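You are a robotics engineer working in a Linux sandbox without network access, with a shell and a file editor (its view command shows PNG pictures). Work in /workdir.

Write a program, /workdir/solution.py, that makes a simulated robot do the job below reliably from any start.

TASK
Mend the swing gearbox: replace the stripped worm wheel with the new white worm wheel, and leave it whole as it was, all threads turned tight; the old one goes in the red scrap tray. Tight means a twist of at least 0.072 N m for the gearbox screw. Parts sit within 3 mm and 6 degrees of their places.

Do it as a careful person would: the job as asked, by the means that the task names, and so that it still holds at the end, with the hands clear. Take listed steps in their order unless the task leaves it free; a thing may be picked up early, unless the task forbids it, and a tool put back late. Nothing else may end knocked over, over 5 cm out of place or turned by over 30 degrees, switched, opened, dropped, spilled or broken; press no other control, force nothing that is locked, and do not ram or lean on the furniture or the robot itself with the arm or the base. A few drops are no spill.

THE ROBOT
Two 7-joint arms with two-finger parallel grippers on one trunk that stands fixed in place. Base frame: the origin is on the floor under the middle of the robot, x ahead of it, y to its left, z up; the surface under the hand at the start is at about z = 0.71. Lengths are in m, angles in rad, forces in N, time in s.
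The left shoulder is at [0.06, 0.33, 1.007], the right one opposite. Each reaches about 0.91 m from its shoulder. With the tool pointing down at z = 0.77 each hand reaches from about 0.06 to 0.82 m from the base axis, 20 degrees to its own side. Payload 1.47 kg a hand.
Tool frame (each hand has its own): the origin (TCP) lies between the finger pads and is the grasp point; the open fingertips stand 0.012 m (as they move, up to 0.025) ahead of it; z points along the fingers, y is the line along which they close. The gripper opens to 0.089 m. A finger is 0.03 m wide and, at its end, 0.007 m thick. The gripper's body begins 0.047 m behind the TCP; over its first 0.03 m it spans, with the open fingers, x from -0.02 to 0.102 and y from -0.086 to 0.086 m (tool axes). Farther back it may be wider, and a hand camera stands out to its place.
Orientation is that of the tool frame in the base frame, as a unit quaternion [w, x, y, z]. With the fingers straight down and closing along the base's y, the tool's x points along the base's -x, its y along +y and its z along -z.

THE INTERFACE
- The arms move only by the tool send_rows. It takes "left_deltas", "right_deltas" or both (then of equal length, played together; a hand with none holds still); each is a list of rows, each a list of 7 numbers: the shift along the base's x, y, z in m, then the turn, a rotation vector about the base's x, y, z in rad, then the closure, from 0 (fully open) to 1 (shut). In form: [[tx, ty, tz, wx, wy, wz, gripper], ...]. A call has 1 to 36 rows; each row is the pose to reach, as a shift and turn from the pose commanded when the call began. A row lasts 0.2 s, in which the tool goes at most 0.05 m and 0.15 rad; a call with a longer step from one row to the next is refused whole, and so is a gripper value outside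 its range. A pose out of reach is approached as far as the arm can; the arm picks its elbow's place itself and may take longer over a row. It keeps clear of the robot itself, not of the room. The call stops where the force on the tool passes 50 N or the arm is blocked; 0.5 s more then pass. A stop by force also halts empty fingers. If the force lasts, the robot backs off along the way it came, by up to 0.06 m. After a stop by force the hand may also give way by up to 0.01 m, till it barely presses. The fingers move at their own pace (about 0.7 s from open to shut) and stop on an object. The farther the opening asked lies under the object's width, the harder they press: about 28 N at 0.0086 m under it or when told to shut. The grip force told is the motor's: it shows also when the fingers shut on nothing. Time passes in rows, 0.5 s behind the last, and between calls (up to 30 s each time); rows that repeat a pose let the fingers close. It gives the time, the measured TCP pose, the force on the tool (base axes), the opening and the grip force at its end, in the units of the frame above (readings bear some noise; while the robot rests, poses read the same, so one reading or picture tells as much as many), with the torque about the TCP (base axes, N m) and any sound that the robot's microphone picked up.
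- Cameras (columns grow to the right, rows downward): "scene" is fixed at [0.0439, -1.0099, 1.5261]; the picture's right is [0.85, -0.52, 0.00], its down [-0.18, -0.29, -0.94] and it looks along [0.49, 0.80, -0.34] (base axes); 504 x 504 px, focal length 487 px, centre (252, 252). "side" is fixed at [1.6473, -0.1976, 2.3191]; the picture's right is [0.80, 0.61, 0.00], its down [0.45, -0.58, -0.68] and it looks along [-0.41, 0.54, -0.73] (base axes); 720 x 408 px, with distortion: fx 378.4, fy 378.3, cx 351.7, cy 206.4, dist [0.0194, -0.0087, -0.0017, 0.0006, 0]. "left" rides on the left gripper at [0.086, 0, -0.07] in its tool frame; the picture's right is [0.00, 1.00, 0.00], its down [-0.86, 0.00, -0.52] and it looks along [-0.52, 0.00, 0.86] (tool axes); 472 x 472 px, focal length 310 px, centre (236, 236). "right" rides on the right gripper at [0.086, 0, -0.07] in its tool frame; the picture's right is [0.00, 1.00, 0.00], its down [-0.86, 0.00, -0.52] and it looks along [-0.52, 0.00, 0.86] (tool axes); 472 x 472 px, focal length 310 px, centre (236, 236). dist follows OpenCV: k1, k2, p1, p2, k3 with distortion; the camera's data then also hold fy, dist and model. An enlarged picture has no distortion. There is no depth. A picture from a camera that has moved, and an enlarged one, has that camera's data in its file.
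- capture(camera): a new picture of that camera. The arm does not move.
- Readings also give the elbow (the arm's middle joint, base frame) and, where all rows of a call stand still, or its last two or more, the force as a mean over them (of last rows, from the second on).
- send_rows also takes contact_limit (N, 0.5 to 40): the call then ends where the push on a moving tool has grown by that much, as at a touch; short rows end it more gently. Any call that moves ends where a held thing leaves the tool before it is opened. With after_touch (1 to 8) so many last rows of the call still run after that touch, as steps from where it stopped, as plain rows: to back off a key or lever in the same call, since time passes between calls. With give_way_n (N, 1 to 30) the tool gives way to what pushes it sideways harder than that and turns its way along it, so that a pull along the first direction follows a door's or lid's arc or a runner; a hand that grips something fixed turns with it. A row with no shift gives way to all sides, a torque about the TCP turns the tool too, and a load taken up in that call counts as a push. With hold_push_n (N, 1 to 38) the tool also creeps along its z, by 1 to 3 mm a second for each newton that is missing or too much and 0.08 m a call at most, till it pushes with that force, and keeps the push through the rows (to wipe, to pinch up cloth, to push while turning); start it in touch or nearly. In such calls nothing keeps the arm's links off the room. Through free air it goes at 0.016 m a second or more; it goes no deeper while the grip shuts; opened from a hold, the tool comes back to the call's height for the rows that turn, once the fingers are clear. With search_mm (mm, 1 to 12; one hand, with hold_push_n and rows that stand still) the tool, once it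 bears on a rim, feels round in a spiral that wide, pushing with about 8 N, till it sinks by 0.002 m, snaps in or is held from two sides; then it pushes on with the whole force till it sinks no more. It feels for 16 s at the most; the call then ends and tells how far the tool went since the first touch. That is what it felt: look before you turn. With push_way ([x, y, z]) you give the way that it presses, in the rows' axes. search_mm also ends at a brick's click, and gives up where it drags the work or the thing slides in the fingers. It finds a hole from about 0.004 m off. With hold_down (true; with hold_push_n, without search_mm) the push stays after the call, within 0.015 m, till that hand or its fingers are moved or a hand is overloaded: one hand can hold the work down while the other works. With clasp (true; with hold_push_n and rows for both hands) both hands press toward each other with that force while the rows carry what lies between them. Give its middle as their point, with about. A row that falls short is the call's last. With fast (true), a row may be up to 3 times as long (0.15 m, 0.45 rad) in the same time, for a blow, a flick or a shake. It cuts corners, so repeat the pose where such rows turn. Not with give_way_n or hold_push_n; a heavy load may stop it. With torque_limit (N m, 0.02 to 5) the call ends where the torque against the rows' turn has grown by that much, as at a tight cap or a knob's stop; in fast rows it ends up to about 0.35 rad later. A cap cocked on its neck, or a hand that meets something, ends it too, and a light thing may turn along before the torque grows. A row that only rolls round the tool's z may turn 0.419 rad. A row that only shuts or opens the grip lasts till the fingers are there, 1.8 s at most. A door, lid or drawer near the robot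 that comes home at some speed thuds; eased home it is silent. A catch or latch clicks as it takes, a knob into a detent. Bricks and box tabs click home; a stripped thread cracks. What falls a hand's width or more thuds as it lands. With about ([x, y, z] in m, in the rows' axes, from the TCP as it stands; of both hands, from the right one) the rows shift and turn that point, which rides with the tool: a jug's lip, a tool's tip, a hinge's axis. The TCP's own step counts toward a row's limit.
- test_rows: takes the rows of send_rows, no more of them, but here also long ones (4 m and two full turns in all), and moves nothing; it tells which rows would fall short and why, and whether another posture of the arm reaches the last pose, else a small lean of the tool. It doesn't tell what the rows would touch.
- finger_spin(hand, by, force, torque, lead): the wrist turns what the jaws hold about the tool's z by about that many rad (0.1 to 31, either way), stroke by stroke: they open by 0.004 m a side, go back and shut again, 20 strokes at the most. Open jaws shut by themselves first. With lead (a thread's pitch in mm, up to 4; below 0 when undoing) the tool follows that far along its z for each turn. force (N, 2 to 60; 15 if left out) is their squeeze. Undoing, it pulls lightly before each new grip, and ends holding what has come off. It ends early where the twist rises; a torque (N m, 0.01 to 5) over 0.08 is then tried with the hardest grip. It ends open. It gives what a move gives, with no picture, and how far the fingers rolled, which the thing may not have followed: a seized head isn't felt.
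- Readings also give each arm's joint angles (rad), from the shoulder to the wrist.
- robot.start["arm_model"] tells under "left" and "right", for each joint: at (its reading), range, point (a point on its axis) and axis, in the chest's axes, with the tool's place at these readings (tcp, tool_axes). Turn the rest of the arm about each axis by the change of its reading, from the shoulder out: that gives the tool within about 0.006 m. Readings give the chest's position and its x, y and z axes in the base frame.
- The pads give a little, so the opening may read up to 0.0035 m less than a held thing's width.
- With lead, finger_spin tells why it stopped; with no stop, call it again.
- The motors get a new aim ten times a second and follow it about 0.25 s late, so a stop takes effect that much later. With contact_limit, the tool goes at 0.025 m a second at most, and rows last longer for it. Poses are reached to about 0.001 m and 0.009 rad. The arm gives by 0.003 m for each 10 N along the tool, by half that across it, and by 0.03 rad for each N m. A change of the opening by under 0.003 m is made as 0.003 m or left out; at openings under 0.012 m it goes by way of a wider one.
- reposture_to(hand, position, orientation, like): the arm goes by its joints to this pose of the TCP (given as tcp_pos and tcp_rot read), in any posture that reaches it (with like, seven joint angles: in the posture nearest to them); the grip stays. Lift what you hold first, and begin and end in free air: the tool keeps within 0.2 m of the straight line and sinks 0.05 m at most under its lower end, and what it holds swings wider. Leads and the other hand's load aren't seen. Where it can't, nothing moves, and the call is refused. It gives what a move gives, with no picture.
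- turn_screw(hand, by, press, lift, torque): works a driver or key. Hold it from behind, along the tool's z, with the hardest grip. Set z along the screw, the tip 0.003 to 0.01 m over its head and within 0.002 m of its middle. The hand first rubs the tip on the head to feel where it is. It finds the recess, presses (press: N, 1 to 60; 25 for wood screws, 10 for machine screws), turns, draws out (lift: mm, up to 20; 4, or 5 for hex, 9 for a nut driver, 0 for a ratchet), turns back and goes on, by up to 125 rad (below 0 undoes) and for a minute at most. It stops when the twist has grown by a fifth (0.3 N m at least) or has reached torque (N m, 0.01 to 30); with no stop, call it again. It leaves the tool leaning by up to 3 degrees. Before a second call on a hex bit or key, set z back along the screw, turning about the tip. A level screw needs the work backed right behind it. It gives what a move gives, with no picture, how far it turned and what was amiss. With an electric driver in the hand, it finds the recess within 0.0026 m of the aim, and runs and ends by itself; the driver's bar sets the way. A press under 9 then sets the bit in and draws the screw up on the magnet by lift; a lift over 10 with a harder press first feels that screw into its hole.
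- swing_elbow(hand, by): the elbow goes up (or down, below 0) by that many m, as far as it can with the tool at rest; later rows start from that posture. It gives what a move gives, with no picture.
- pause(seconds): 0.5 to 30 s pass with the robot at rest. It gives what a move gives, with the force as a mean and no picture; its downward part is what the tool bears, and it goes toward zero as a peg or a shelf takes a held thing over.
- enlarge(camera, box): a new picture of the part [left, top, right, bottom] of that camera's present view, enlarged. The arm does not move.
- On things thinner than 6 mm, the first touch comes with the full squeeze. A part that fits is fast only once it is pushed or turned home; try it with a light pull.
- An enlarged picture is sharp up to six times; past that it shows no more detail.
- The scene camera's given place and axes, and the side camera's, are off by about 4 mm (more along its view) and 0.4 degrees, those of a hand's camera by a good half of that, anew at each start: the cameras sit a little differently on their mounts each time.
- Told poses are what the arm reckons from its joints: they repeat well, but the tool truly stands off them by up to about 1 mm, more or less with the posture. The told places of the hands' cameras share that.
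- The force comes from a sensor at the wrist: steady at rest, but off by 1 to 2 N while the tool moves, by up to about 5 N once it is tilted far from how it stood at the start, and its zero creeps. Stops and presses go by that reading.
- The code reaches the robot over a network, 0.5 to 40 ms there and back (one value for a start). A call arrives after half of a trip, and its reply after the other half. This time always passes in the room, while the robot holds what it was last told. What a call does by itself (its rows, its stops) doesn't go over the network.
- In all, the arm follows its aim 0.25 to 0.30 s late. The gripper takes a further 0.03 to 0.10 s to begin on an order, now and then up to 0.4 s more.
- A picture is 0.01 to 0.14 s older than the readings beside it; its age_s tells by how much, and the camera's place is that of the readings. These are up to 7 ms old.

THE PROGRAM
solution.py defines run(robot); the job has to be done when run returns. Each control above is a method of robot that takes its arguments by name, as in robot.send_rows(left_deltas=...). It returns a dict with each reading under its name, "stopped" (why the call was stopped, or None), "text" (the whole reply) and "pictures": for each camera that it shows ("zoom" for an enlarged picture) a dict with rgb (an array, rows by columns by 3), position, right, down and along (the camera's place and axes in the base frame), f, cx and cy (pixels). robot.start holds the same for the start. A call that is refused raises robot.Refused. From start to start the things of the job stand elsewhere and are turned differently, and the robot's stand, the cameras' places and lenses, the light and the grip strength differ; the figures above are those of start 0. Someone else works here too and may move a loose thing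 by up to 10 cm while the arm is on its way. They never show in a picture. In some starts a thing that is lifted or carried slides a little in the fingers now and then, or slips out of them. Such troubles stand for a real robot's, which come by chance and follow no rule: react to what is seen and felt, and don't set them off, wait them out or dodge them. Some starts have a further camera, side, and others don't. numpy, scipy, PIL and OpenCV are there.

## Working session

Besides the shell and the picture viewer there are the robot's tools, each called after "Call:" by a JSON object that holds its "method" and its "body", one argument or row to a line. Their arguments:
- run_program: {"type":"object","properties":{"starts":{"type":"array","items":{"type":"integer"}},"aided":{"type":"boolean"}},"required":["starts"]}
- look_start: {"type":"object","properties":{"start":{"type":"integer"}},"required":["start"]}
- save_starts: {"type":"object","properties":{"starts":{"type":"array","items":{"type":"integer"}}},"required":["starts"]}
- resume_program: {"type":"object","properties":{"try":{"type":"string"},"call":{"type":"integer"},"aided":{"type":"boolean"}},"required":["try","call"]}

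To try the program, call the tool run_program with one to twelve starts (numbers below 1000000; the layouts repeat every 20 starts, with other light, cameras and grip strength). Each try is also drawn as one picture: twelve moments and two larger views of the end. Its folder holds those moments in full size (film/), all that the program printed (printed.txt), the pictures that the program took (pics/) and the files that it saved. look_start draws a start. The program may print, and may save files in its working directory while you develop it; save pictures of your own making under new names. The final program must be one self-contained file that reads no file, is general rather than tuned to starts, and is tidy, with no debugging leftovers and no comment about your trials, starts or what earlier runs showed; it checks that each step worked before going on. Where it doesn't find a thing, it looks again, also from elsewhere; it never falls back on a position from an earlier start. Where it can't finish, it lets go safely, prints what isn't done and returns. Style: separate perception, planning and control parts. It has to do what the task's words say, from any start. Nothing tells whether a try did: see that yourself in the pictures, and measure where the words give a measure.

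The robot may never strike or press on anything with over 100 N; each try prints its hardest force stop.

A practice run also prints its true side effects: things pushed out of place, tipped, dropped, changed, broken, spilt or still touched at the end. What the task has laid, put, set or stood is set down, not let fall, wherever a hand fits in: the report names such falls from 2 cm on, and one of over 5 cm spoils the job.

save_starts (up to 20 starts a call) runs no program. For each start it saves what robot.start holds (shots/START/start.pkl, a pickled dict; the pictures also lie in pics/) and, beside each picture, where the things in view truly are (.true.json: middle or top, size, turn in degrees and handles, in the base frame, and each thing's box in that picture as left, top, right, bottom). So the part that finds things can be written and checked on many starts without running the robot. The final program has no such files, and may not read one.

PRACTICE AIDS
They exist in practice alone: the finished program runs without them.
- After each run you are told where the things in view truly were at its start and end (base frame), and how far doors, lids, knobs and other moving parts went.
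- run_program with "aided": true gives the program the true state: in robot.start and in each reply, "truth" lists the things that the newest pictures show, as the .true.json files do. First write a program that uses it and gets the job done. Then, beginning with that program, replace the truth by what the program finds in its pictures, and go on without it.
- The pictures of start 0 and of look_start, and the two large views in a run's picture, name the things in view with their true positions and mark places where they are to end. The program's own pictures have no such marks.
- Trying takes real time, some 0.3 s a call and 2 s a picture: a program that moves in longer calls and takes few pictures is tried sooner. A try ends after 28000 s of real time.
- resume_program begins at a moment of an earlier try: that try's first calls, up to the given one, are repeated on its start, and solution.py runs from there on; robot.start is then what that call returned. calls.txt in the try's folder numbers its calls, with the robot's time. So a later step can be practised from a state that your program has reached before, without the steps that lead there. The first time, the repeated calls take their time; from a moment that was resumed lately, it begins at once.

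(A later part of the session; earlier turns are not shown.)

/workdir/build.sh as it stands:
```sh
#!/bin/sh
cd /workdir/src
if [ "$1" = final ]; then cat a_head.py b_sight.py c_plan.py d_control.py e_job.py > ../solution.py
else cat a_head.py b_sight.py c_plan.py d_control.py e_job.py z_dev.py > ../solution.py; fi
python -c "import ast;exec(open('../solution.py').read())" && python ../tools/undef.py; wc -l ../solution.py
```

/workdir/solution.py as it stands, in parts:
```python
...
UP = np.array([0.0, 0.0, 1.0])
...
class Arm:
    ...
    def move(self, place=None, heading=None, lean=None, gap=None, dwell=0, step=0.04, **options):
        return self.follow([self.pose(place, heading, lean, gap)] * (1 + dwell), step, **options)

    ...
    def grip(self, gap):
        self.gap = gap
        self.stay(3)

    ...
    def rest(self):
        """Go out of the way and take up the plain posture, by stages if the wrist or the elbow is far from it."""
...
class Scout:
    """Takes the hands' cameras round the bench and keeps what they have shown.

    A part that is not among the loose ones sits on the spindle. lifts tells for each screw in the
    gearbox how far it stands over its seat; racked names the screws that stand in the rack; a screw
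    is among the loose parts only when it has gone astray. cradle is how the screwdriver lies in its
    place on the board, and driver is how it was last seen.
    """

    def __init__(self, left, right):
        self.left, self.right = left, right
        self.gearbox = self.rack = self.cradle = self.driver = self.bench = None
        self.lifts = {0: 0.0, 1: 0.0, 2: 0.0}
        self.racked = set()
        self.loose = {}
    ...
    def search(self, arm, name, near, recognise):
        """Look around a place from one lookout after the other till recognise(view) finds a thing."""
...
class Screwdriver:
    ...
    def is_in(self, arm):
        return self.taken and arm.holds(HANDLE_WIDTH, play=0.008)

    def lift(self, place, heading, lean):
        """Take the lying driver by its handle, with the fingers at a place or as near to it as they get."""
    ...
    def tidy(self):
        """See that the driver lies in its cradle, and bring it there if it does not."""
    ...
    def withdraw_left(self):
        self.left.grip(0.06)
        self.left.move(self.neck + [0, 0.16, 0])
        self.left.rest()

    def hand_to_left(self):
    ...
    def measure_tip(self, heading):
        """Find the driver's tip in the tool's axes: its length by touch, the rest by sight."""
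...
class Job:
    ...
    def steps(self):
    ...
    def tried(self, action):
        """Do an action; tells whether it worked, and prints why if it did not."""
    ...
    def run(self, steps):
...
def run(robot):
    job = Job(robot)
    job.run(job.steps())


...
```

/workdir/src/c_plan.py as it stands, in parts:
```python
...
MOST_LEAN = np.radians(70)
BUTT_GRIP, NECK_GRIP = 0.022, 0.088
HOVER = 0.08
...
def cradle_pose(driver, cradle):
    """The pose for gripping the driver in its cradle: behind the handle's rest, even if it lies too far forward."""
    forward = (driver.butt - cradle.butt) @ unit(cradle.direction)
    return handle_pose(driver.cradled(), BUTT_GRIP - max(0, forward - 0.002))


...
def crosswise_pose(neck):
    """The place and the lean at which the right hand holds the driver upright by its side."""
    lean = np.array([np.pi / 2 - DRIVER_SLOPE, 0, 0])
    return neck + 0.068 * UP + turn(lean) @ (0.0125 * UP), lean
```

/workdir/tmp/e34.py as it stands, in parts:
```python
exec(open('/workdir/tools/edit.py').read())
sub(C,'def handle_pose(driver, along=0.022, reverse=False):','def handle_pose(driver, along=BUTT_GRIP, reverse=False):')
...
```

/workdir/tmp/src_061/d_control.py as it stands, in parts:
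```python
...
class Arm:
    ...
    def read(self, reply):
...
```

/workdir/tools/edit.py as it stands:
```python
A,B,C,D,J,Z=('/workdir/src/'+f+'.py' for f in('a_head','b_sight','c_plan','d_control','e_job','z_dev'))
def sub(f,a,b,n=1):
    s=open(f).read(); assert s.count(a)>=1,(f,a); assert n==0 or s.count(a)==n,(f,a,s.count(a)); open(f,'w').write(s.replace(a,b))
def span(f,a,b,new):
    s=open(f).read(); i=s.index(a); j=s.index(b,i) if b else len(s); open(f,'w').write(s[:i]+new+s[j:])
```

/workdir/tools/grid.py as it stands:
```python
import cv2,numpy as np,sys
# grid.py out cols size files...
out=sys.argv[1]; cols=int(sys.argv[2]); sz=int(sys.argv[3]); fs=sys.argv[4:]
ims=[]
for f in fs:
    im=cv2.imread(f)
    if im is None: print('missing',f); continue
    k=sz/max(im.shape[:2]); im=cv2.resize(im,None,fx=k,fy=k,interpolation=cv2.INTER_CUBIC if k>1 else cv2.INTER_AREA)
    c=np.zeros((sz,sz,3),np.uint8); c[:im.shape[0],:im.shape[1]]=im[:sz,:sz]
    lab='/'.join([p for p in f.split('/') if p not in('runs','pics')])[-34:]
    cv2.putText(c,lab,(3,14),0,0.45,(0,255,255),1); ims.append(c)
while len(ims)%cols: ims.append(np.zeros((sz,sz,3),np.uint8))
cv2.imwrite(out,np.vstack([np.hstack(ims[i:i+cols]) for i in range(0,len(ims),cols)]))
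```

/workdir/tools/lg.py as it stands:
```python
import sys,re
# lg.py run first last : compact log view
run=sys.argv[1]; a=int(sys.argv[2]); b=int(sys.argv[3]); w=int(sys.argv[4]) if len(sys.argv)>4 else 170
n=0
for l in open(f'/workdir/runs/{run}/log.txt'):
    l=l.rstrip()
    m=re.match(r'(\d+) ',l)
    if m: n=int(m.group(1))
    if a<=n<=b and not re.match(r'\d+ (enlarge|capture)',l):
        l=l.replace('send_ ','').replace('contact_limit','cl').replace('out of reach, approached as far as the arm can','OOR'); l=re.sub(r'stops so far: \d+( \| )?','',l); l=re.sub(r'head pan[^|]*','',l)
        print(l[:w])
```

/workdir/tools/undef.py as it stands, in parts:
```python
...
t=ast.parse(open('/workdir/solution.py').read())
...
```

```bash
cd /workdir && cat > tmp/mg.py <<'EOF'
import glob,re,numpy as np
al=[]
for f in sorted(glob.glob('runs/0[2-6]*/log.txt')):
    w='';b=None
    for l in open(f):
        if l.startswith('>>'): w=l; first=True
        elif l.startswith('## truth gear board'):
            m=re.search(r'\[(.*?)\] (\S+)',l); b=np.array(m.group(1).split(','),float),np.radians(float(m.group(2)))
        elif 'fetch>lift>grip' in w and first and b and l[0].isdigit():
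            first=False; t=l.split(); p=np.array(t[4:6],float); o=float(t[t.index('o')+1])
            al.append((round(1000*float((p-b[0][:2])@[np.cos(b[1]),np.sin(b[1])]),1),o))
al.sort(); print(len(al)); print(al)
EOF
python tmp/mg.py
cat > tmp/x14.py <<'EOF'
def experiment(job,robot):
    job.run(job.steps()[:1]); d=job.driver; r=job.right
    def shallow():
        d.tidy(); d.lift(*cradle_pose(job.scout.driver,job.scout.cradle)); d.hand_to_left()
        r.move(d.neck+0.088*UP,lean=np.zeros(3),dwell=2); r.grip(0); d.from_behind=True; assert d.is_in(r); d.withdraw_left()
    shallow(); d.tip=0.205*UP; d.measure_tip(1.5); print(d.tip); print('b',job.tried(d.put_down),robot.n)
    d.tidy(); d.lift(*cradle_pose(job.scout.driver,job.scout.cradle)); d.hand_to_left()
    job.left.rest(); r.rest(); print('c',job.tried(d.fetch),robot.n); d.measure_tip(1.5); print(d.tip)
    d.hand_to_left(); job.left.rest(); r.rest(); print('d',job.tried(d.put_down),robot.n)
    shallow(); print('a',job.tried(d.put_down),robot.n)
    print('e',job.tried(d.fetch),robot.n); d.measure_tip(1.5); print(d.tip); print('f',job.tried(d.put_down),robot.n)
    print('tidy',job.tried(d.tidy)); r.rest()
    return True
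EOF
sed -i 's/max(0, forward - 0.002)/max(0, forward)/' src/c_plan.py; ./build.sh; cat tmp/x14.py >> solution.py
```

```text
126
[(-93.9, 0.0339), (-91.5, 0.0296), (-90.9, 0.0317), (-90.8, 0.0332), (-90.5, 0.0336), (-89.7, 0.0332), (-89.7, 0.0335), (-89.6, 0.0337), (-89.4, 0.0335), (-89.3, 0.0332), (-89.0, 0.0337), (-88.7, 0.0335), (-88.5, 0.0331), (-88.5, 0.0333), (-88.1, 0.0337), (-88.0, 0.0332), (-87.8, 0.0336), (-87.6, 0.0332), (-87.6, 0.0335), (-87.4, 0.0332), (-87.4, 0.0335), (-87.2, 0.0335), (-86.8, 0.0331), (-86.4, 0.0296), (-86.3, 0.0333), (-86.2, 0.0335), (-85.8, 0.0332), (-85.6, 0.0335), (-85.3, 0.0295), (-85.3, 0.0331), (-85.0, 0.0336), (-85.0, 0.0336), (-84.9, 0.0296), (-84.8, 0.0331), (-84.8, 0.0333), (-84.8, 0.0333), (-84.8, 0.0335), (-84.8, 0.034), (-84.7, 0.0337), (-84.6, 0.0331), (-84.6, 0.0332), (-84.6, 0.0335), (-84.6, 0.0336), (-84.5, 0.0333), (-84.5, 0.0335), (-84.5, 0.0336), (-84.4, 0.0332), (-84.3, 0.0331), (-84.3, 0.0333), (-84.3, 0.0333), (-84.3, 0.0335), (-84.3, 0.0337), (-84.3, 0.034), (-84.1, 0.0295), (-84.0, 0.0332), (-84.0, 0.0332), (-84.0, 0.0336), (-84.0, 0.0336), (-83.9, 0.0333), (-83.9, 0.0336), (-83.9, 0.0336), (-83.8, 0.0333), (-83.8, 0.0335), (-83.8, 0.0337), (-83.7, 0.0331), (-83.7, 0.0335), (-83.7, 0.0336), (-83.7, 0.0336), (-83.6, 0.0331), (-83.6, 0.0332), (-83.6, 0.0337), (-83.5, 0.0332), (-83.4, 0.0333), (-83.4, 0.0335), (-83.4, 0.0337), (-83.4, 0.0337), (-83.3, 0.03), (-83.3, 0.0332), (-83.3, 0.0333), (-83.3, 0.0336), (-83.3, 0.0336), (-83.2, 0.0336), (-83.1, 0.0331), (-83.1, 0.0333), (-83.1, 0.0333), (-83.1, 0.0335), (-83.1, 0.0336), (-83.1, 0.0337), (-83.1, 0.0337), (-83.0, 0.0333), (-82.9, 0.0335), (-82.8, 0.0331), (-82.8, 0.0332), (-82.8, 0.0332), (-82.8, 0.0333), (-82.8, 0.0336), (-82.7, 0.0332), (-82.7, 0.0337), (-82.6,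 0.0335), (-82.6, 0.0335), (-82.4, 0.0331), (-82.4, 0.0336), (-82.3, 0.0332), (-82.3, 0.0335), (-82.3, 0.0336), (-82.2, 0.0335), (-81.8, 0.0336), (-81.7, 0.0331), (-81.6, 0.0332), (-81.6, 0.0336), (-81.6, 0.0336), (-81.6, 0.0337), (-81.4, 0.0335), (-81.3, 0.0335), (-81.3, 0.0336), (-80.8, 0.0336), (-80.6, 0.0331), (-80.6, 0.0335), (-80.1, 0.0335), (-80.0, 0.0336), (-79.7, 0.0339), (-79.4, 0.0335), (-79.0, 0.0335), (-78.7, 0.0428), (-78.7, 0.0428), (-66.3, 0.0433)]
undefined [] unused ['persistent_id', 'persistent_load']
2510 ../solution.py
```

Call:
{"method": "run_program", "body": {
  "starts": [406,401],
  "aided": true
}}

```text
start 406: the program ran to its end; ended at 340 s after 171 calls; force stops 0; side effects: none; picture: runs/066_start406/film.png
truly, at the start (base frame, m): pedestal fan motor middle [0.503, -0.058, 0.766], turned -91.0 degrees; white worm wheel middle [0.524, -0.291, 0.736], turned 8.0 degrees; black gearbox cover middle [0.502, -0.108, 0.788], turned -91.0 degrees; gearbox screw middle [0.472, -0.077, 0.773], turned -91.0 degrees; gearbox screw middle [0.47, -0.137, 0.773], turned -91.0 degrees; gearbox screw middle [0.532, -0.138, 0.773], turned -91.0 degrees; cream pull knob middle [0.502, -0.108, 0.823], turned -91.0 degrees; gear scrap top [0.525, 0.121, 0.714], turned -87.0 degrees; red scrap tray middle [0.525, 0.121, 0.722], turned -87.0 degrees; gearbox leaflet middle [0.706, -0.048, 0.844], turned -90.0 degrees; blue screwdriver middle [0.467, -0.29, 0.733], turned -90.0 degrees; gear board middle [0.515, -0.29, 0.721], turned -90.0 degrees; copper wire middle [0.63, 0.383, 0.718]
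truly, at the end (base frame, m): pedestal fan motor middle [0.503, -0.058, 0.766], turned -91.0 degrees; white worm wheel middle [0.526, -0.292, 0.736], turned 8.0 degrees; black gearbox cover middle [0.502, -0.108, 0.788], turned -91.0 degrees; cream pull knob middle [0.502, -0.108, 0.823], turned -91.0 degrees; gear scrap top [0.525, 0.121, 0.714], turned -87.0 degrees; blue screwdriver middle [0.488, -0.293, 0.733], turned -124.0 degrees; gear board middle [0.518, -0.291, 0.721], turned -91.0 degrees; gearbox leaflet middle [0.706, -0.048, 0.844], turned -90.0 degrees; lower motor cover middle [0.45, -0.19, 0.449], turned -90.0 degrees; motor nest middle [0.45, -0.19, 0.44], turned -90.0 degrees; red scrap tray middle [0.525, 0.121, 0.722], turned -87.0 degrees; wire spool middle [0.35, 0.844, 0.785], turned -90.0 degrees
The gearbox is mended.
[-0.0001  0.0021  0.2086]
b True 90
c True 125
[0.0026 0.0004 0.1802]
call 159 experiment>put_down>lay>travel: what the right hand held has slipped from it
d False 161
CRASH Missing('the fingers did not find the screwdriver') 171 experiment>shallow>tidy>lift>grip>stay
calls 171 cpu 6

start 401: the program ran to its end; ended at 563 s after 273 calls; force stops 0; side effects: none; picture: runs/066_start401/film.png
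truly, at the start (base frame, m): pedestal fan motor middle [0.665, 0.045, 0.766], turned -90.0 degrees; white worm wheel middle [0.717, -0.14, 0.736], turned 73.0 degrees; black gearbox cover middle [0.665, -0.005, 0.788], turned -90.0 degrees; gearbox screw middle [0.634, 0.025, 0.773], turned -90.0 degrees; gearbox screw middle [0.634, -0.035, 0.773], turned -90.0 degrees; gearbox screw middle [0.696, -0.035, 0.773], turned -90.0 degrees; cream pull knob middle [0.665, -0.005, 0.823], turned -90.0 degrees; gear scrap top [0.676, 0.24, 0.714], turned -76.0 degrees; blue screwdriver middle [0.612, -0.187, 0.733], turned -88.0 degrees; gear board middle [0.66, -0.186, 0.721], turned -88.0 degrees; red scrap tray middle [0.676, 0.24, 0.722], turned -76.0 degrees
truly, at the end (base frame, m): pedestal fan motor middle [0.665, 0.045, 0.766], turned -90.0 degrees; white worm wheel middle [0.721, -0.142, 0.736], turned 71.0 degrees; black gearbox cover middle [0.665, -0.005, 0.788], turned -90.0 degrees; gearbox screw middle [0.634, -0.035, 0.773], turned -90.0 degrees; cream pull knob middle [0.665, -0.005, 0.823], turned -90.0 degrees; gear scrap top [0.676, 0.24, 0.714], turned -76.0 degrees
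The gearbox is mended.
[ 0.0016 -0.0005  0.2069]
b True 92
c True 127
[-0.001   0.0008  0.1808]
d True 165
a True 214
e True 239
[-0.0062 -0.0011  0.1921]
f True 266
tidy True
calls 273 cpu 6
```

```bash
cd /workdir && cat > tmp/e35.py <<'EOF'
exec(open('/workdir/tools/edit.py').read())
sub(C,'BUTT_GRIP, NECK_GRIP = 0.022, 0.088','BUTT_GRIP = 0.019\nNECK_GRIP = 0.089')
sub(C,'neck + 0.068 * UP','neck + (NECK_GRIP - BUTT_GRIP) * UP')
EOF
python tmp/e35.py; ./build.sh; cp -r src tmp/src_066
```

```text
undefined [] unused ['persistent_id', 'persistent_load']
2511 ../solution.py
```

Call:
{"method": "run_program", "body": {
  "starts": [412,413,414,415,416,417,418,419,420,421,422,406],
  "aided": true
}}

```text
start 412: the program ran to its end; ended at 1450 s after 688 calls; force stops 0; side effects: none; picture: runs/067_start412/film.png
truly, at the start (base frame, m): pedestal fan motor middle [0.61, -0.054, 0.766], turned -92.0 degrees; white worm wheel middle [0.667, -0.273, 0.736], turned 34.0 degrees; black gearbox cover middle [0.608, -0.104, 0.788], turned -93.0 degrees; gearbox screw middle [0.578, -0.073, 0.773], turned -92.0 degrees; gearbox screw middle [0.575, -0.133, 0.773], turned -92.0 degrees; cream pull knob middle [0.608, -0.104, 0.823], turned -92.0 degrees; gear scrap top [0.622, 0.143, 0.714], turned -85.0 degrees; red scrap tray middle [0.622, 0.143, 0.722], turned -85.0 degrees; blue screwdriver middle [0.562, -0.295, 0.733], turned -90.0 degrees; gear board middle [0.61, -0.296, 0.721], turned -90.0 degrees
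truly, at the end (base frame, m): pedestal fan motor middle [0.609, -0.054, 0.766], turned -93.0 degrees; white worm wheel middle [0.607, -0.104, 0.772], turned -24.0 degrees; black gearbox cover middle [0.607, -0.104, 0.788], turned -93.0 degrees; gearbox screw middle [0.578, -0.073, 0.773], turned -168.0 degrees; gearbox screw middle [0.575, -0.133, 0.773], turned -67.0 degrees; gearbox screw middle [0.637, -0.136, 0.773], turned -158.0 degrees; cream pull knob middle [0.607, -0.104, 0.823], turned -92.0 degrees; stripped worm wheel middle [0.622, 0.143, 0.732], turned -72.0 degrees; gear scrap top [0.622, 0.143, 0.714], turned -85.0 degrees; blue screwdriver middle [0.564, -0.294, 0.733], turned -91.0 degrees; gear board middle [0.61, -0.295, 0.721], turned -91.0 degrees
truly, parts that move: red side cutters handle turns from 0 (shut) to 38 (open) degrees: -0 at the start, -0 to -0 on the way, -0 at the end
The gearbox is mended.
calls 688 cpu 23

start 413: the program ran to its end; ended at 1364 s after 630 calls; force stops 0; side effects: none; picture: runs/067_start413/film.png
truly, at the start (base frame, m): pedestal fan motor middle [0.446, 0.047, 0.766], turned -75.0 degrees; white worm wheel middle [0.572, -0.187, 0.737], turned -165.0 degrees; black gearbox cover middle [0.459, -0.002, 0.788], turned -75.0 degrees; gearbox screw middle [0.421, 0.019, 0.773], turned -75.0 degrees; gearbox screw middle [0.437, -0.038, 0.773], turned -75.0 degrees; gearbox screw middle [0.497, -0.023, 0.773], turned -75.0 degrees; cream pull knob middle [0.459, -0.002, 0.823], turned -75.0 degrees; gear scrap top [0.515, 0.23, 0.714], turned -90.0 degrees; blue screwdriver middle [0.467, -0.19, 0.733], turned -90.0 degrees; gear board middle [0.515, -0.19, 0.721],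 turned -90.0 degrees; red scrap tray middle [0.515, 0.23, 0.722], turned -90.0 degrees; gearbox leaflet middle [0.706, 0.052, 0.844], turned -90.0 degrees
truly, at the end (base frame, m): pedestal fan motor middle [0.447, 0.045, 0.766], turned -74.0 degrees; white worm wheel middle [0.46, -0.003, 0.772], turned 149.0 degrees; black gearbox cover middle [0.46, -0.003, 0.788], turned -74.0 degrees; gearbox screw middle [0.422, 0.018, 0.773], turned -133.0 degrees; gearbox screw middle [0.438, -0.04, 0.773], turned -91.0 degrees; gearbox screw middle [0.498, -0.023, 0.773], turned -123.0 degrees; cream pull knob middle [0.46, -0.003, 0.823], turned -74.0 degrees; stripped worm wheel middle [0.516, 0.233, 0.732], turned -47.0 degrees; gear scrap top [0.515, 0.23, 0.714], turned -90.0 degrees; blue screwdriver middle [0.469, -0.189, 0.733], turned -90.0 degrees; red scrap tray middle [0.515, 0.23, 0.722], turned -90.0 degrees; gear board middle [0.516, -0.19, 0.721], turned -90.0 degrees; copper wire middle [0.63, 0.483, 0.718]
truly, parts that move: red side cutters handle turns from 0 (shut) to 38 (open) degrees: -0 at the start, -0 to -0 on the way, -0 at the end
The gearbox is mended.
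calls 630 cpu 23

start 414: the program ran to its end; ended at 1398 s after 660 calls; force stops 0; side effects: none; picture: runs/067_start414/film.png
truly, at the start (base frame, m): pedestal fan motor middle [0.465, -0.094, 0.766], turned -92.0 degrees; white worm wheel middle [0.574, -0.318, 0.736], turned 109.0 degrees; black gearbox cover middle [0.464, -0.144, 0.788], turned -92.0 degrees; gearbox screw middle [0.434, -0.113, 0.773], turned -92.0 degrees; gearbox screw middle [0.432, -0.173, 0.773], turned -92.0 degrees; gearbox screw middle [0.494, -0.175, 0.773], turned -92.0 degrees; cream pull knob middle [0.464, -0.144, 0.823], turned -92.0 degrees; gear scrap top [0.515, 0.109, 0.714], turned -95.0 degrees; red scrap tray middle [0.515, 0.109, 0.722], turned -95.0 degrees; blue screwdriver middle [0.467, -0.34, 0.733], turned -90.0 degrees; gear board middle [0.515, -0.34, 0.721], turned -90.0 degrees; gearbox leaflet middle [0.706, -0.098, 0.844], turned -90.0 degrees; copper wire middle [0.63, 0.333, 0.718]
truly, at the end (base frame, m): pedestal fan motor middle [0.463, -0.096, 0.766], turned -92.0 degrees; white worm wheel middle [0.461, -0.146, 0.772], turned 54.0 degrees; black gearbox cover middle [0.462, -0.146, 0.788], turned -92.0 degrees; gearbox screw middle [0.432, -0.115, 0.773], turned -170.0 degrees; gearbox screw middle [0.429, -0.175, 0.773], turned -66.0 degrees; gearbox screw middle [0.491, -0.177, 0.773], turned -153.0 degrees; cream pull knob middle [0.461, -0.146, 0.823], turned -89.0 degrees; stripped worm wheel middle [0.516, 0.107, 0.732], turned -79.0 degrees; gear scrap top [0.515, 0.109, 0.714], turned -95.0 degrees; blue screwdriver middle [0.468, -0.34, 0.733], turned -91.0 degrees; gear board middle [0.515, -0.34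, 0.721], turned -90.0 degrees; wire spool middle [0.35, 0.794, 0.785], turned -90.0 degrees; copper wire middle [0.63, 0.333, 0.718]
truly, parts that move: red side cutters handle turns from 0 (shut) to 38 (open) degrees: -0 at the start, -0 to -0 on the way, -0 at the end
The gearbox is mended.
calls 660 cpu 23

start 415: the program ran to its end; ended at 1493 s after 742 calls; force stops 0; side effects: none; picture: runs/067_start415/film.png
truly, at the start (base frame, m): pedestal fan motor middle [0.534, 0.001, 0.766], turned -92.0 degrees; white worm wheel middle [0.62, -0.164, 0.736], turned -34.0 degrees; black gearbox cover middle [0.532, -0.049, 0.788], turned -92.0 degrees; gearbox screw middle [0.502, -0.018, 0.773], turned -92.0 degrees; gearbox screw middle [0.501, -0.078, 0.773], turned -92.0 degrees; gearbox screw middle [0.563, -0.08, 0.773], turned -92.0 degrees; cream pull knob middle [0.532, -0.049, 0.823], turned -92.0 degrees; gear scrap top [0.571, 0.191, 0.714], turned -93.0 degrees; red scrap tray middle [0.571, 0.191, 0.722], turned -93.0 degrees; blue screwdriver middle [0.517, -0.24, 0.733], turned -90.0 degrees; gear board middle [0.565, -0.24, 0.721], turned -90.0 degrees; gearbox leaflet middle [0.756, 0.002, 0.844], turned -90.0 degrees
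truly, at the end (base frame, m): pedestal fan motor middle [0.534, -0.001, 0.766], turned -91.0 degrees; white worm wheel middle [0.533, -0.051, 0.772], turned -104.0 degrees; black gearbox cover middle [0.532, -0.051, 0.788], turned -90.0 degrees; gearbox screw middle [0.502, -0.02, 0.773], turned -177.0 degrees; gearbox screw middle [0.501, -0.08, 0.773], turned -81.0 degrees; gearbox screw middle [0.563, -0.081, 0.773], turned -155.0 degrees; cream pull knob middle [0.532, -0.051, 0.823], turned -92.0 degrees; gear scrap top [0.571, 0.191, 0.714], turned -93.0 degrees; blue screwdriver middle [0.517, -0.24, 0.733], turned -91.0 degrees; gear board middle [0.565, -0.24, 0.721], turned -90.0 degrees
truly, parts that move: red side cutters handle turns from 0 (shut) to 38 (open) degrees: -0 at the start, -0 to -0 on the way, -0 at the end
call 332 mount>fetch>pick_up>grasp>grip>stay[collar]: the fingers did not find the collar
call 394 mount>put_on>inspect>sight_gearbox>sight>travel[collar]: what the right hand held has slipped from it
The gearbox is mended.
calls 742 cpu 31

start 416: the program ran to its end; ended at 1779 s after 880 calls; force stops 0; side effects: none; picture: runs/067_start416/film.png
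truly, at the start (base frame, m): pedestal fan motor middle [0.57, -0.002, 0.766], turned -84.0 degrees; white worm wheel middle [0.661, -0.153, 0.736], turned 6.0 degrees; black gearbox cover middle [0.576, -0.052, 0.788], turned -84.0 degrees; gearbox screw middle [0.542, -0.026, 0.773], turned -84.0 degrees; gearbox screw middle [0.548, -0.085, 0.773], turned -84.0 degrees; gearbox screw middle [0.61, -0.079, 0.773], turned -84.0 degrees; cream pull knob middle [0.576, -0.052, 0.823], turned -84.0 degrees; gear scrap top [0.619, 0.181, 0.714], turned -88.0 degrees; red scrap tray middle [0.619, 0.181, 0.722], turned -88.0 degrees; gearbox leaflet middle [0.806, 0.002, 0.844], turned -90.0 degrees; blue screwdriver middle [0.567, -0.24, 0.733], turned -90.0 degrees; copper wire middle [0.73, 0.433, 0.718]; gear board middle [0.615, -0.24, 0.721], turned -90.0 degrees
truly, at the end (base frame, m): pedestal fan motor middle [0.569, -0.003, 0.766], turned -84.0 degrees; white worm wheel middle [0.574, -0.053, 0.772], turned -55.0 degrees; black gearbox cover middle [0.574, -0.054, 0.788], turned -84.0 degrees; gearbox screw middle [0.54, -0.026, 0.773], turned -148.0 degrees; gearbox screw middle [0.546, -0.086, 0.773], turned -57.0 degrees; gearbox screw middle [0.608, -0.08, 0.773], turned -144.0 degrees; cream pull knob middle [0.574, -0.053, 0.823], turned -84.0 degrees; stripped worm wheel middle [0.619, 0.181, 0.732], turned -58.0 degrees; gear scrap top [0.619, 0.181, 0.714], turned -88.0 degrees; blue screwdriver middle [0.57, -0.249, 0.726], turned -91.0 degrees; gear board middle [0.618, -0.241, 0.721], turned -91.0 degrees
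truly, parts that move: red side cutters handle turns from 0 (shut) to 38 (open) degrees: -0 at the start, -0 to -0 on the way, -0 at the end
call 359 mount_cover>mount>put_on>check_hold[cover]: the cover has slid in the fingers
call 560 tighten>fetch>hand_to_left>travel: what the right hand held has slipped from it
call 623 tighten>tighten>aim_at>carry_tip>raise_tip>bring_tip: what the right hand held has slipped from it
call 652 tighten>fetch>tidy>lay>travel: what the right hand held has slipped from it
call 733 tighten>tighten>aim_at>carry_tip>bring_tip: what the right hand held has slipped from it
The gearbox is mended.
calls 880 cpu 27

start 417: the program ran to its end; ended at 1406 s after 659 calls; force stops 0; side effects: none; picture: runs/067_start417/film.png
truly, at the start (base frame, m): pedestal fan motor middle [0.395, 0.012, 0.766], turned -73.0 degrees; white worm wheel middle [0.595, -0.282, 0.736], turned 104.0 degrees; black gearbox cover middle [0.41, -0.036, 0.788], turned -73.0 degrees; gearbox screw middle [0.371, -0.016, 0.773], turned -73.0 degrees; gearbox screw middle [0.389, -0.074, 0.773], turned -73.0 degrees; gearbox screw middle [0.448, -0.055, 0.773], turned -73.0 degrees; cream pull knob middle [0.41, -0.036, 0.823], turned -73.0 degrees; gear scrap top [0.568, 0.102, 0.714], turned -83.0 degrees; blue screwdriver middle [0.517, -0.29, 0.733], turned -90.0 degrees; red scrap tray middle [0.568, 0.102, 0.722], turned -83.0 degrees; gear board middle [0.565, -0.29, 0.721], turned -90.0 degrees; copper wire middle [0.68, 0.383, 0.718]; gearbox leaflet middle [0.756, -0.048, 0.844], turned -90.0 degrees
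truly, at the end (base frame, m): pedestal fan motor middle [0.394, 0.012, 0.766], turned -73.0 degrees; white worm wheel middle [0.408, -0.036, 0.772], turned 64.0 degrees; brass clutch collar middle [0.408, -0.036, 0.795], turned -73.0 degrees; black gearbox cover middle [0.408, -0.036, 0.788], turned -73.0 degrees; gearbox screw middle [0.37, -0.016, 0.773], turned -138.0 degrees; gearbox screw middle [0.387, -0.074, 0.773], turned -40.0 degrees; gearbox screw middle [0.447, -0.056, 0.773], turned -127.0 degrees; cream pull knob middle [0.408, -0.036, 0.823], turned -73.0 degrees; stripped worm wheel middle [0.569, 0.101, 0.732], turned -57.0 degrees; gear scrap top [0.568, 0.102, 0.714], turned -83.0 degrees; blue screwdriver middle [0.518, -0.288, 0.733], turned -91.0 degrees; gear board middle [0.566, -0.29, 0.721], turned -90.0 degrees
truly, parts that move: red side cutters handle turns from 0 (shut) to 38 (open) degrees: -0 at the start, -0 to -0 on the way, -0 at the end
The gearbox is mended.
calls 659 cpu 23

start 418: the program ran to its end; ended at 1393 s after 660 calls; force stops 0; side effects: none; picture: runs/067_start418/film.png
truly, at the start (base frame, m): pedestal fan motor middle [0.385, -0.004, 0.766], turned -136.0 degrees; white worm wheel middle [0.587, -0.253, 0.736], turned -60.0 degrees; black gearbox cover middle [0.349, -0.039, 0.788], turned -136.0 degrees; gearbox screw middle [0.349, 0.004, 0.773], turned -136.0 degrees; gearbox screw middle [0.349, -0.082, 0.773], turned -136.0 degrees; cream pull knob middle [0.349, -0.039, 0.823], turned -136.0 degrees; gear scrap top [0.519, 0.212, 0.714], turned -79.0 degrees; blue screwdriver middle [0.462, -0.246, 0.733], turned -88.0 degrees; gear board middle [0.51, -0.244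, 0.721], turned -88.0 degrees; red scrap tray middle [0.519, 0.212, 0.722], turned -79.0 degrees; gearbox leaflet middle [0.706, 0.002, 0.844], turned -90.0 degrees
truly, at the end (base frame, m): pedestal fan motor middle [0.384, -0.006, 0.766], turned -135.0 degrees; white worm wheel middle [0.348, -0.042, 0.772], turned -162.0 degrees; black gearbox cover middle [0.349, -0.041, 0.788], turned -135.0 degrees; gearbox screw middle [0.348, 0.002, 0.773], turned -116.0 degrees; gearbox screw middle [0.306, -0.041, 0.773], turned 172.0 degrees; gearbox screw middle [0.349, -0.085, 0.773], turned -91.0 degrees; cream pull knob middle [0.349, -0.041, 0.823], turned -134.0 degrees; stripped worm wheel middle [0.521, 0.213, 0.732], turned -110.0 degrees; gear scrap top [0.519, 0.212, 0.714], turned -79.0 degrees; blue screwdriver middle [0.463, -0.245, 0.733], turned -89.0 degrees; gear board middle [0.51, -0.244, 0.721], turned -88.0 degrees; copper wire middle [0.63, 0.433, 0.718]; red scrap tray middle [0.519, 0.212, 0.722], turned -79.0 degrees
truly, parts that move: red side cutters handle turns from 0 (shut) to 38 (open) degrees: -0 at the start, -0 to -0 on the way, -0 at the end
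The gearbox is mended.
calls 660 cpu 26

start 419: the program ran to its end; ended at 1425 s after 671 calls; force stops 0; side effects: none; picture: runs/067_start419/film.png
truly, at the start (base frame, m): pedestal fan motor middle [0.468, -0.002, 0.766], turned -98.0 degrees; white worm wheel middle [0.579, -0.221, 0.736], turned 12.0 degrees; black gearbox cover middle [0.461, -0.051, 0.788], turned -98.0 degrees; gearbox screw middle [0.434, -0.017, 0.773], turned -98.0 degrees; gearbox screw middle [0.426, -0.076, 0.773], turned -98.0 degrees; gearbox screw middle [0.487, -0.085, 0.773], turned -98.0 degrees; cream pull knob middle [0.461, -0.051, 0.823], turned -98.0 degrees; gear scrap top [0.518, 0.206, 0.714], turned -87.0 degrees; blue screwdriver middle [0.467, -0.24, 0.733], turned -90.0 degrees; gear board middle [0.515, -0.24, 0.721], turned -90.0 degrees; red scrap tray middle [0.518, 0.206, 0.722], turned -87.0 degrees; gearbox leaflet middle [0.706, 0.002, 0.844], turned -90.0 degrees; copper wire middle [0.63, 0.433, 0.718]
truly, at the end (base frame, m): pedestal fan motor middle [0.467, -0.003, 0.766], turned -98.0 degrees; white worm wheel middle [0.46, -0.052, 0.772], turned -58.0 degrees; black gearbox cover middle [0.46, -0.052, 0.788], turned -99.0 degrees; gearbox screw middle [0.434, -0.018, 0.773], turned -11.0 degrees; gearbox screw middle [0.425, -0.077, 0.773], turned -93.0 degrees; gearbox screw middle [0.486, -0.086, 0.773], turned -173.0 degrees; cream pull knob middle [0.46, -0.052, 0.823], turned -98.0 degrees; stripped worm wheel middle [0.517, 0.208, 0.732], turned -75.0 degrees; gear scrap top [0.518, 0.206, 0.714], turned -87.0 degrees; blue screwdriver middle [0.469, -0.239, 0.733], turned -90.0 degrees; gear board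 middle [0.516, -0.24, 0.721], turned -90.0 degrees; copper wire middle [0.63, 0.433, 0.718]; red scrap tray middle [0.518, 0.206, 0.722], turned -87.0 degrees
truly, parts that move: red side cutters handle turns from 0 (shut) to 38 (open) degrees: -0 at the start, -0 to -0 on the way, -0 at the end
The gearbox is mended.
calls 671 cpu 23

start 420: the program ran to its end; ended at 1444 s after 692 calls; force stops 0; side effects: none; picture: runs/067_start420/film.png
truly, at the start (base frame, m): pedestal fan motor middle [0.497, -0.101, 0.766], turned -88.0 degrees; white worm wheel middle [0.536, -0.286, 0.736], turned 135.0 degrees; black gearbox cover middle [0.498, -0.151, 0.788], turned -88.0 degrees; gearbox screw middle [0.466, -0.122, 0.773], turned -88.0 degrees; gearbox screw middle [0.468, -0.182, 0.773], turned -88.0 degrees; gearbox screw middle [0.53, -0.18, 0.773], turned -88.0 degrees; cream pull knob middle [0.498, -0.151, 0.823], turned -88.0 degrees; gear scrap top [0.509, 0.087, 0.714], turned -80.0 degrees; red scrap tray middle [0.509, 0.087, 0.722], turned -80.0 degrees; blue screwdriver middle [0.467, -0.34, 0.733], turned -90.0 degrees; gear board middle [0.515, -0.34, 0.721], turned -90.0 degrees; gearbox leaflet middle [0.706, -0.098, 0.844], turned -90.0 degrees; copper wire middle [0.63, 0.333, 0.718]
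truly, at the end (base frame, m): pedestal fan motor middle [0.495, -0.1, 0.766], turned -90.0 degrees; white worm wheel middle [0.495, -0.15, 0.772], turned 76.0 degrees; black gearbox cover middle [0.495, -0.151, 0.788], turned -89.0 degrees; gearbox screw middle [0.464, -0.121, 0.773], turned -149.0 degrees; gearbox screw middle [0.464, -0.181, 0.773], turned -36.0 degrees; gearbox screw middle [0.526, -0.18, 0.773], turned -143.0 degrees; cream pull knob middle [0.495, -0.15, 0.823], turned -90.0 degrees; stripped worm wheel middle [0.509, 0.09, 0.732], turned -77.0 degrees; gear scrap top [0.509, 0.087, 0.714], turned -80.0 degrees; blue screwdriver middle [0.469, -0.338, 0.733], turned -90.0 degrees; gear board middle [0.515, -0.34, 0.721], turned -90.0 degrees; wire spool middle [0.35, 0.794, 0.785], turned -90.0 degrees; copper wire middle [0.63, 0.333, 0.718]
truly, parts that move: red side cutters handle turns from 0 (shut) to 38 (open) degrees: -0 at the start, -0 to -0 on the way, -0 at the end
The gearbox is mended.
calls 692 cpu 24

start 421: the program ran to its end; ended at 1439 s after 663 calls; force stops 0; side effects: none; picture: runs/067_start421/film.png
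truly, at the start (base frame, m): pedestal fan motor middle [0.665, 0.045, 0.766], turned -90.0 degrees; white worm wheel middle [0.717, -0.14, 0.736], turned 73.0 degrees; black gearbox cover middle [0.665, -0.005, 0.788], turned -90.0 degrees; gearbox screw middle [0.634, 0.025, 0.773], turned -90.0 degrees; gearbox screw middle [0.634, -0.035, 0.773], turned -90.0 degrees; cream pull knob middle [0.665, -0.005, 0.823], turned -90.0 degrees; gear scrap top [0.676, 0.24, 0.714], turned -76.0 degrees; blue screwdriver middle [0.612, -0.187, 0.733], turned -88.0 degrees; gear board middle [0.66, -0.186, 0.721], turned -88.0 degrees; red scrap tray middle [0.676, 0.24, 0.722], turned -76.0 degrees
truly, at the end (base frame, m): pedestal fan motor middle [0.663, 0.045, 0.766], turned -91.0 degrees; white worm wheel middle [0.662, -0.005, 0.772], turned 5.0 degrees; black gearbox cover middle [0.662, -0.006, 0.788], turned -92.0 degrees; gearbox screw middle [0.632, 0.025, 0.773], turned -168.0 degrees; gearbox screw middle [0.63, -0.035, 0.773], turned -93.0 degrees; gearbox screw middle [0.692, -0.036, 0.773], turned -149.0 degrees; cream pull knob middle [0.662, -0.005, 0.823], turned -91.0 degrees; stripped worm wheel middle [0.678, 0.241, 0.732], turned -64.0 degrees; gear scrap top [0.676, 0.24, 0.714], turned -76.0 degrees
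truly, parts that move: red side cutters handle turns from 0 (shut) to 38 (open) degrees: -0 at the start, -0 to -0 on the way, -0 at the end
The gearbox is mended.
calls 663 cpu 25

start 422: the program ran to its end; ended at 1652 s after 832 calls; force stops 0; side effects: none; picture: runs/067_start422/film.png
truly, at the start (base frame, m): pedestal fan motor middle [0.529, 0.009, 0.766], turned -91.0 degrees; white worm wheel middle [0.673, -0.203, 0.736], turned -73.0 degrees; black gearbox cover middle [0.528, -0.041, 0.788], turned -91.0 degrees; gearbox screw middle [0.498, -0.011, 0.773], turned -91.0 degrees; gearbox screw middle [0.497, -0.071, 0.773], turned -91.0 degrees; cream pull knob middle [0.528, -0.041, 0.823], turned -91.0 degrees; gear scrap top [0.621, 0.181, 0.714], turned -91.0 degrees; blue screwdriver middle [0.567, -0.24, 0.733], turned -90.0 degrees; gear board middle [0.615, -0.24, 0.721], turned -90.0 degrees; red scrap tray middle [0.621, 0.181, 0.722], turned -91.0 degrees; gearbox leaflet middle [0.806, 0.002, 0.844], turned -90.0 degrees
truly, at the end (base frame, m): pedestal fan motor middle [0.528, 0.008, 0.766], turned -92.0 degrees; black gearbox cover middle [0.525, -0.042, 0.788], turned -93.0 degrees; gearbox screw middle [0.496, -0.011, 0.773], turned -173.0 degrees; gearbox screw middle [0.494, -0.071, 0.773], turned -88.0 degrees; gearbox screw middle [0.556, -0.073, 0.773], turned -156.0 degrees; cream pull knob middle [0.526, -0.042, 0.823], turned -92.0 degrees; stripped worm wheel middle [0.62, 0.183, 0.732], turned -67.0 degrees; gear scrap top [0.621, 0.181, 0.714], turned -91.0 degrees; blue screwdriver middle [0.567, -0.239, 0.726], turned -91.0 degrees; gear board middle [0.615, -0.24, 0.721], turned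 -90.0 degrees
truly, parts that move: red side cutters handle turns from 0 (shut) to 38 (open) degrees: -0 at the start, -0 to -0 on the way, -0 at the end
call 352 mount_cover>mount>fetch>pick_up>grasp>grip>stay[cover]: the fingers did not find the cover
call 385 mount_cover>mount>put_on>inspect>sight_gearbox>sight>travel[cover]: what the right hand held has slipped from it
call 581 tighten>fetch>hand_to_left: what the right hand held has slipped from it
call 635 tighten>tighten>aim_at>measure_tip>carry_tip>bring_tip: what the right hand held has slipped from it
The gearbox is mended.
calls 832 cpu 28

start 406: the program ran to its end; ended at 1456 s after 691 calls; force stops 0; side effects: none; picture: runs/067_start406/film.png
truly, at the start (base frame, m): pedestal fan motor middle [0.503, -0.058, 0.766], turned -91.0 degrees; white worm wheel middle [0.524, -0.291, 0.736], turned 8.0 degrees; black gearbox cover middle [0.502, -0.108, 0.788], turned -91.0 degrees; gearbox screw middle [0.472, -0.077, 0.773], turned -91.0 degrees; gearbox screw middle [0.47, -0.137, 0.773], turned -91.0 degrees; gearbox screw middle [0.532, -0.138, 0.773], turned -91.0 degrees; cream pull knob middle [0.502, -0.108, 0.823], turned -91.0 degrees; gear scrap top [0.525, 0.121, 0.714], turned -87.0 degrees; red scrap tray middle [0.525, 0.121, 0.722], turned -87.0 degrees; gearbox leaflet middle [0.706, -0.048, 0.844], turned -90.0 degrees; blue screwdriver middle [0.467, -0.29, 0.733], turned -90.0 degrees; gear board middle [0.515, -0.29, 0.721], turned -90.0 degrees; copper wire middle [0.63, 0.383, 0.718]
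truly, at the end (base frame, m): pedestal fan motor middle [0.502, -0.059, 0.766], turned -91.0 degrees; white worm wheel middle [0.501, -0.109, 0.772], turned -48.0 degrees; black gearbox cover middle [0.501, -0.109, 0.788], turned -91.0 degrees; gearbox screw middle [0.471, -0.079, 0.773], turned -160.0 degrees; gearbox screw middle [0.47, -0.139, 0.773], turned -68.0 degrees; gearbox screw middle [0.532, -0.14, 0.773], turned -151.0 degrees; cream pull knob middle [0.501, -0.109, 0.823], turned -90.0 degrees; stripped worm wheel middle [0.527, 0.122, 0.732], turned -75.0 degrees; gear scrap top [0.525, 0.121, 0.714], turned -87.0 degrees; blue screwdriver middle [0.47, -0.29, 0.734], turned -89.0 degrees; gear board middle [0.515, -0.291, 0.721], turned -91.0 degrees; wire spool middle [0.35, 0.844, 0.785], turned -90.0 degrees
call 512 tighten>fetch>hand_to_left: what the right hand held has slipped from it
The gearbox is mended.
calls 691 cpu 25
```

```bash
cd /workdir; for s in 416 422; do echo == $s; python tools/lg.py 067_start$s 545 900 170 | grep "truth blue\|TROUBLE\|measure_tip \|## tighten" | cut -c1-100 | sed 's/truth blue screwdriver/drv/' | uniq; done; python tools/grid.py tmp/g.png 2 470 $(ls runs/067_start416/p*.png | tail -1) $(ls runs/067_start422/p*.png | tail -1)
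```

```text
== 416
## TROUBLE what the right hand held has slipped from it
## drv [0.571, -0.23, 0.737] -89.0 35
## drv [0.595, -0.207, 0.878] 92.0 84
## measure_tip [0.0092 0.001 0.1812]
## drv [0.542, -0.028, 0.913] 91.0 85
## tighten True
## drv [0.6, -0.217, 0.881] 82.0 85
## measure_tip [0.0065 0.0003 0.1812]
## TROUBLE what the right hand held has slipped from it
## drv [0.598, -0.324, 0.736] 88.0 25
## drv [0.586, -0.331, 0.756] 90.0 26
## drv [0.544, -0.328, 0.726] 91.0 178
## TROUBLE what the right hand held has slipped from it
## drv [0.505, -0.336, 0.726] 89.0 53
## drv [0.504, -0.336, 0.726] 89.0 48
## drv [0.497, -0.336, 0.725] 88.0 22
## drv [0.571, -0.24, 0.737] -88.0 22
## drv [0.597, -0.208, 0.879] 97.0 84
## measure_tip [0.008 0.0003 0.1808]
## drv [0.548, -0.087, 0.914] 98.0 84
## tighten True
## drv [0.599, -0.216, 0.881] 99.0 84
## measure_tip [0.0063 0.0004 0.1808]
## TROUBLE what the right hand held has slipped from it
## drv [0.643, -0.08, 0.72] -109.0 174
## drv [0.643, -0.08, 0.72] -106.0 162
## drv [0.643, -0.08, 0.72] -105.0 159
## drv [0.57, -0.24, 0.726] -89.0 157
## drv [0.599, -0.219, 0.88] -75.0 86
## measure_tip [-0.0031 0.0013 0.1809]
## drv [0.607, -0.081, 0.913] -78.0 86
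## tighten True
## drv [0.57, -0.249, 0.726] -91.0 172
== 422
## TROUBLE what the right hand held has slipped from it
## drv [0.506, -0.184, 0.72] -80.0 165
## drv [0.567, -0.239, 0.726] -88.0 157
## TROUBLE what the right hand held has slipped from it
## drv [0.61, -0.245, 0.818] 131.0 96
## drv [0.613, -0.249, 0.817] 128.0 99
## drv [0.62, -0.332, 0.728] 137.0 169
## drv [0.565, -0.24, 0.726] -90.0 173
## drv [0.596, -0.219, 0.878] -55.0 86
## measure_tip [-0.0001 0.001  0.1814]
## drv [0.497, -0.014, 0.913] -54.0 86
## tighten True
## drv [0.596, -0.22, 0.881] -68.0 85
## measure_tip [-0.0035 0.0006 0.1812]
## drv [0.494, -0.072, 0.913] -69.0 85
## tighten True
## drv [0.597, -0.218, 0.882] -72.0 84
## measure_tip [-0.0074 0.0002 0.1808]
## drv [0.555, -0.072, 0.913] -72.0 84
## tighten True
## drv [0.567, -0.239, 0.726] -91.0 168
```

View /workdir/tmp/g.png

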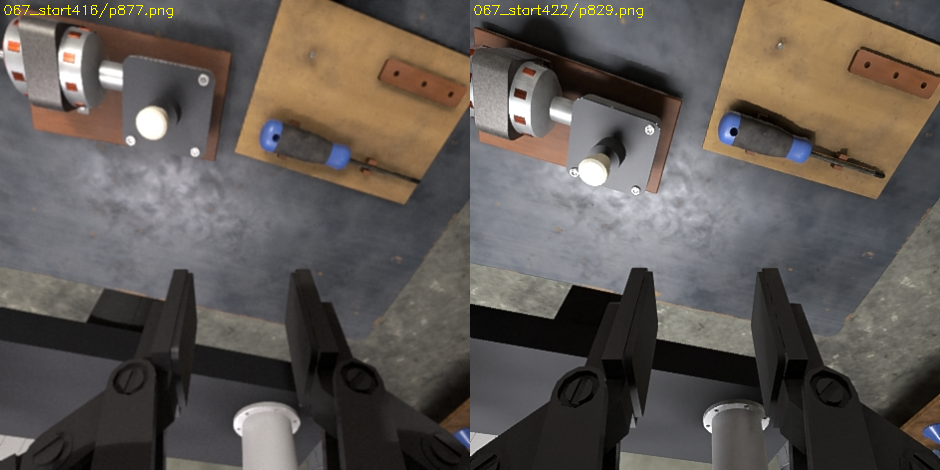

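```bash
cd /workdir && cat > tmp/e36.py <<'EOF'
exec(open('/workdir/tools/edit.py').read())
sub(J,'''gearbox how far it stands over its seat; racked names the screws that stand in the rack; a screw
    is among the loose parts only when it has gone astray. cradle is how the screwdriver lies in its
    place on the board, and driver is how it was last seen.''','''gearbox how far it stands over its seat; racked names the screws that stand in the rack's holes;
    a screw is among the loose parts only when it has gone astray. cradle is how the screwdriver lies
    in its place on the board, and driver is how it was last seen.''')
EOF
python tmp/e36.py; ./build.sh final; awk 'length>120' solution.py; grep -n -i "truth\|debug\|todo\|open(\|start [0-9]\|trial" solution.py; cp solution.py tmp/final_068.py; rm -rf tmp/src_068; cp -r src tmp/src_068
```

```text
undefined [] unused []
2391 ../solution.py
820:def is_in_the_open(xy, gearbox, cradle):
1605:            if lying.tilt == 0 and is_in_the_open(lying.middle[:2], scout.gearbox, scout.cradle):
```

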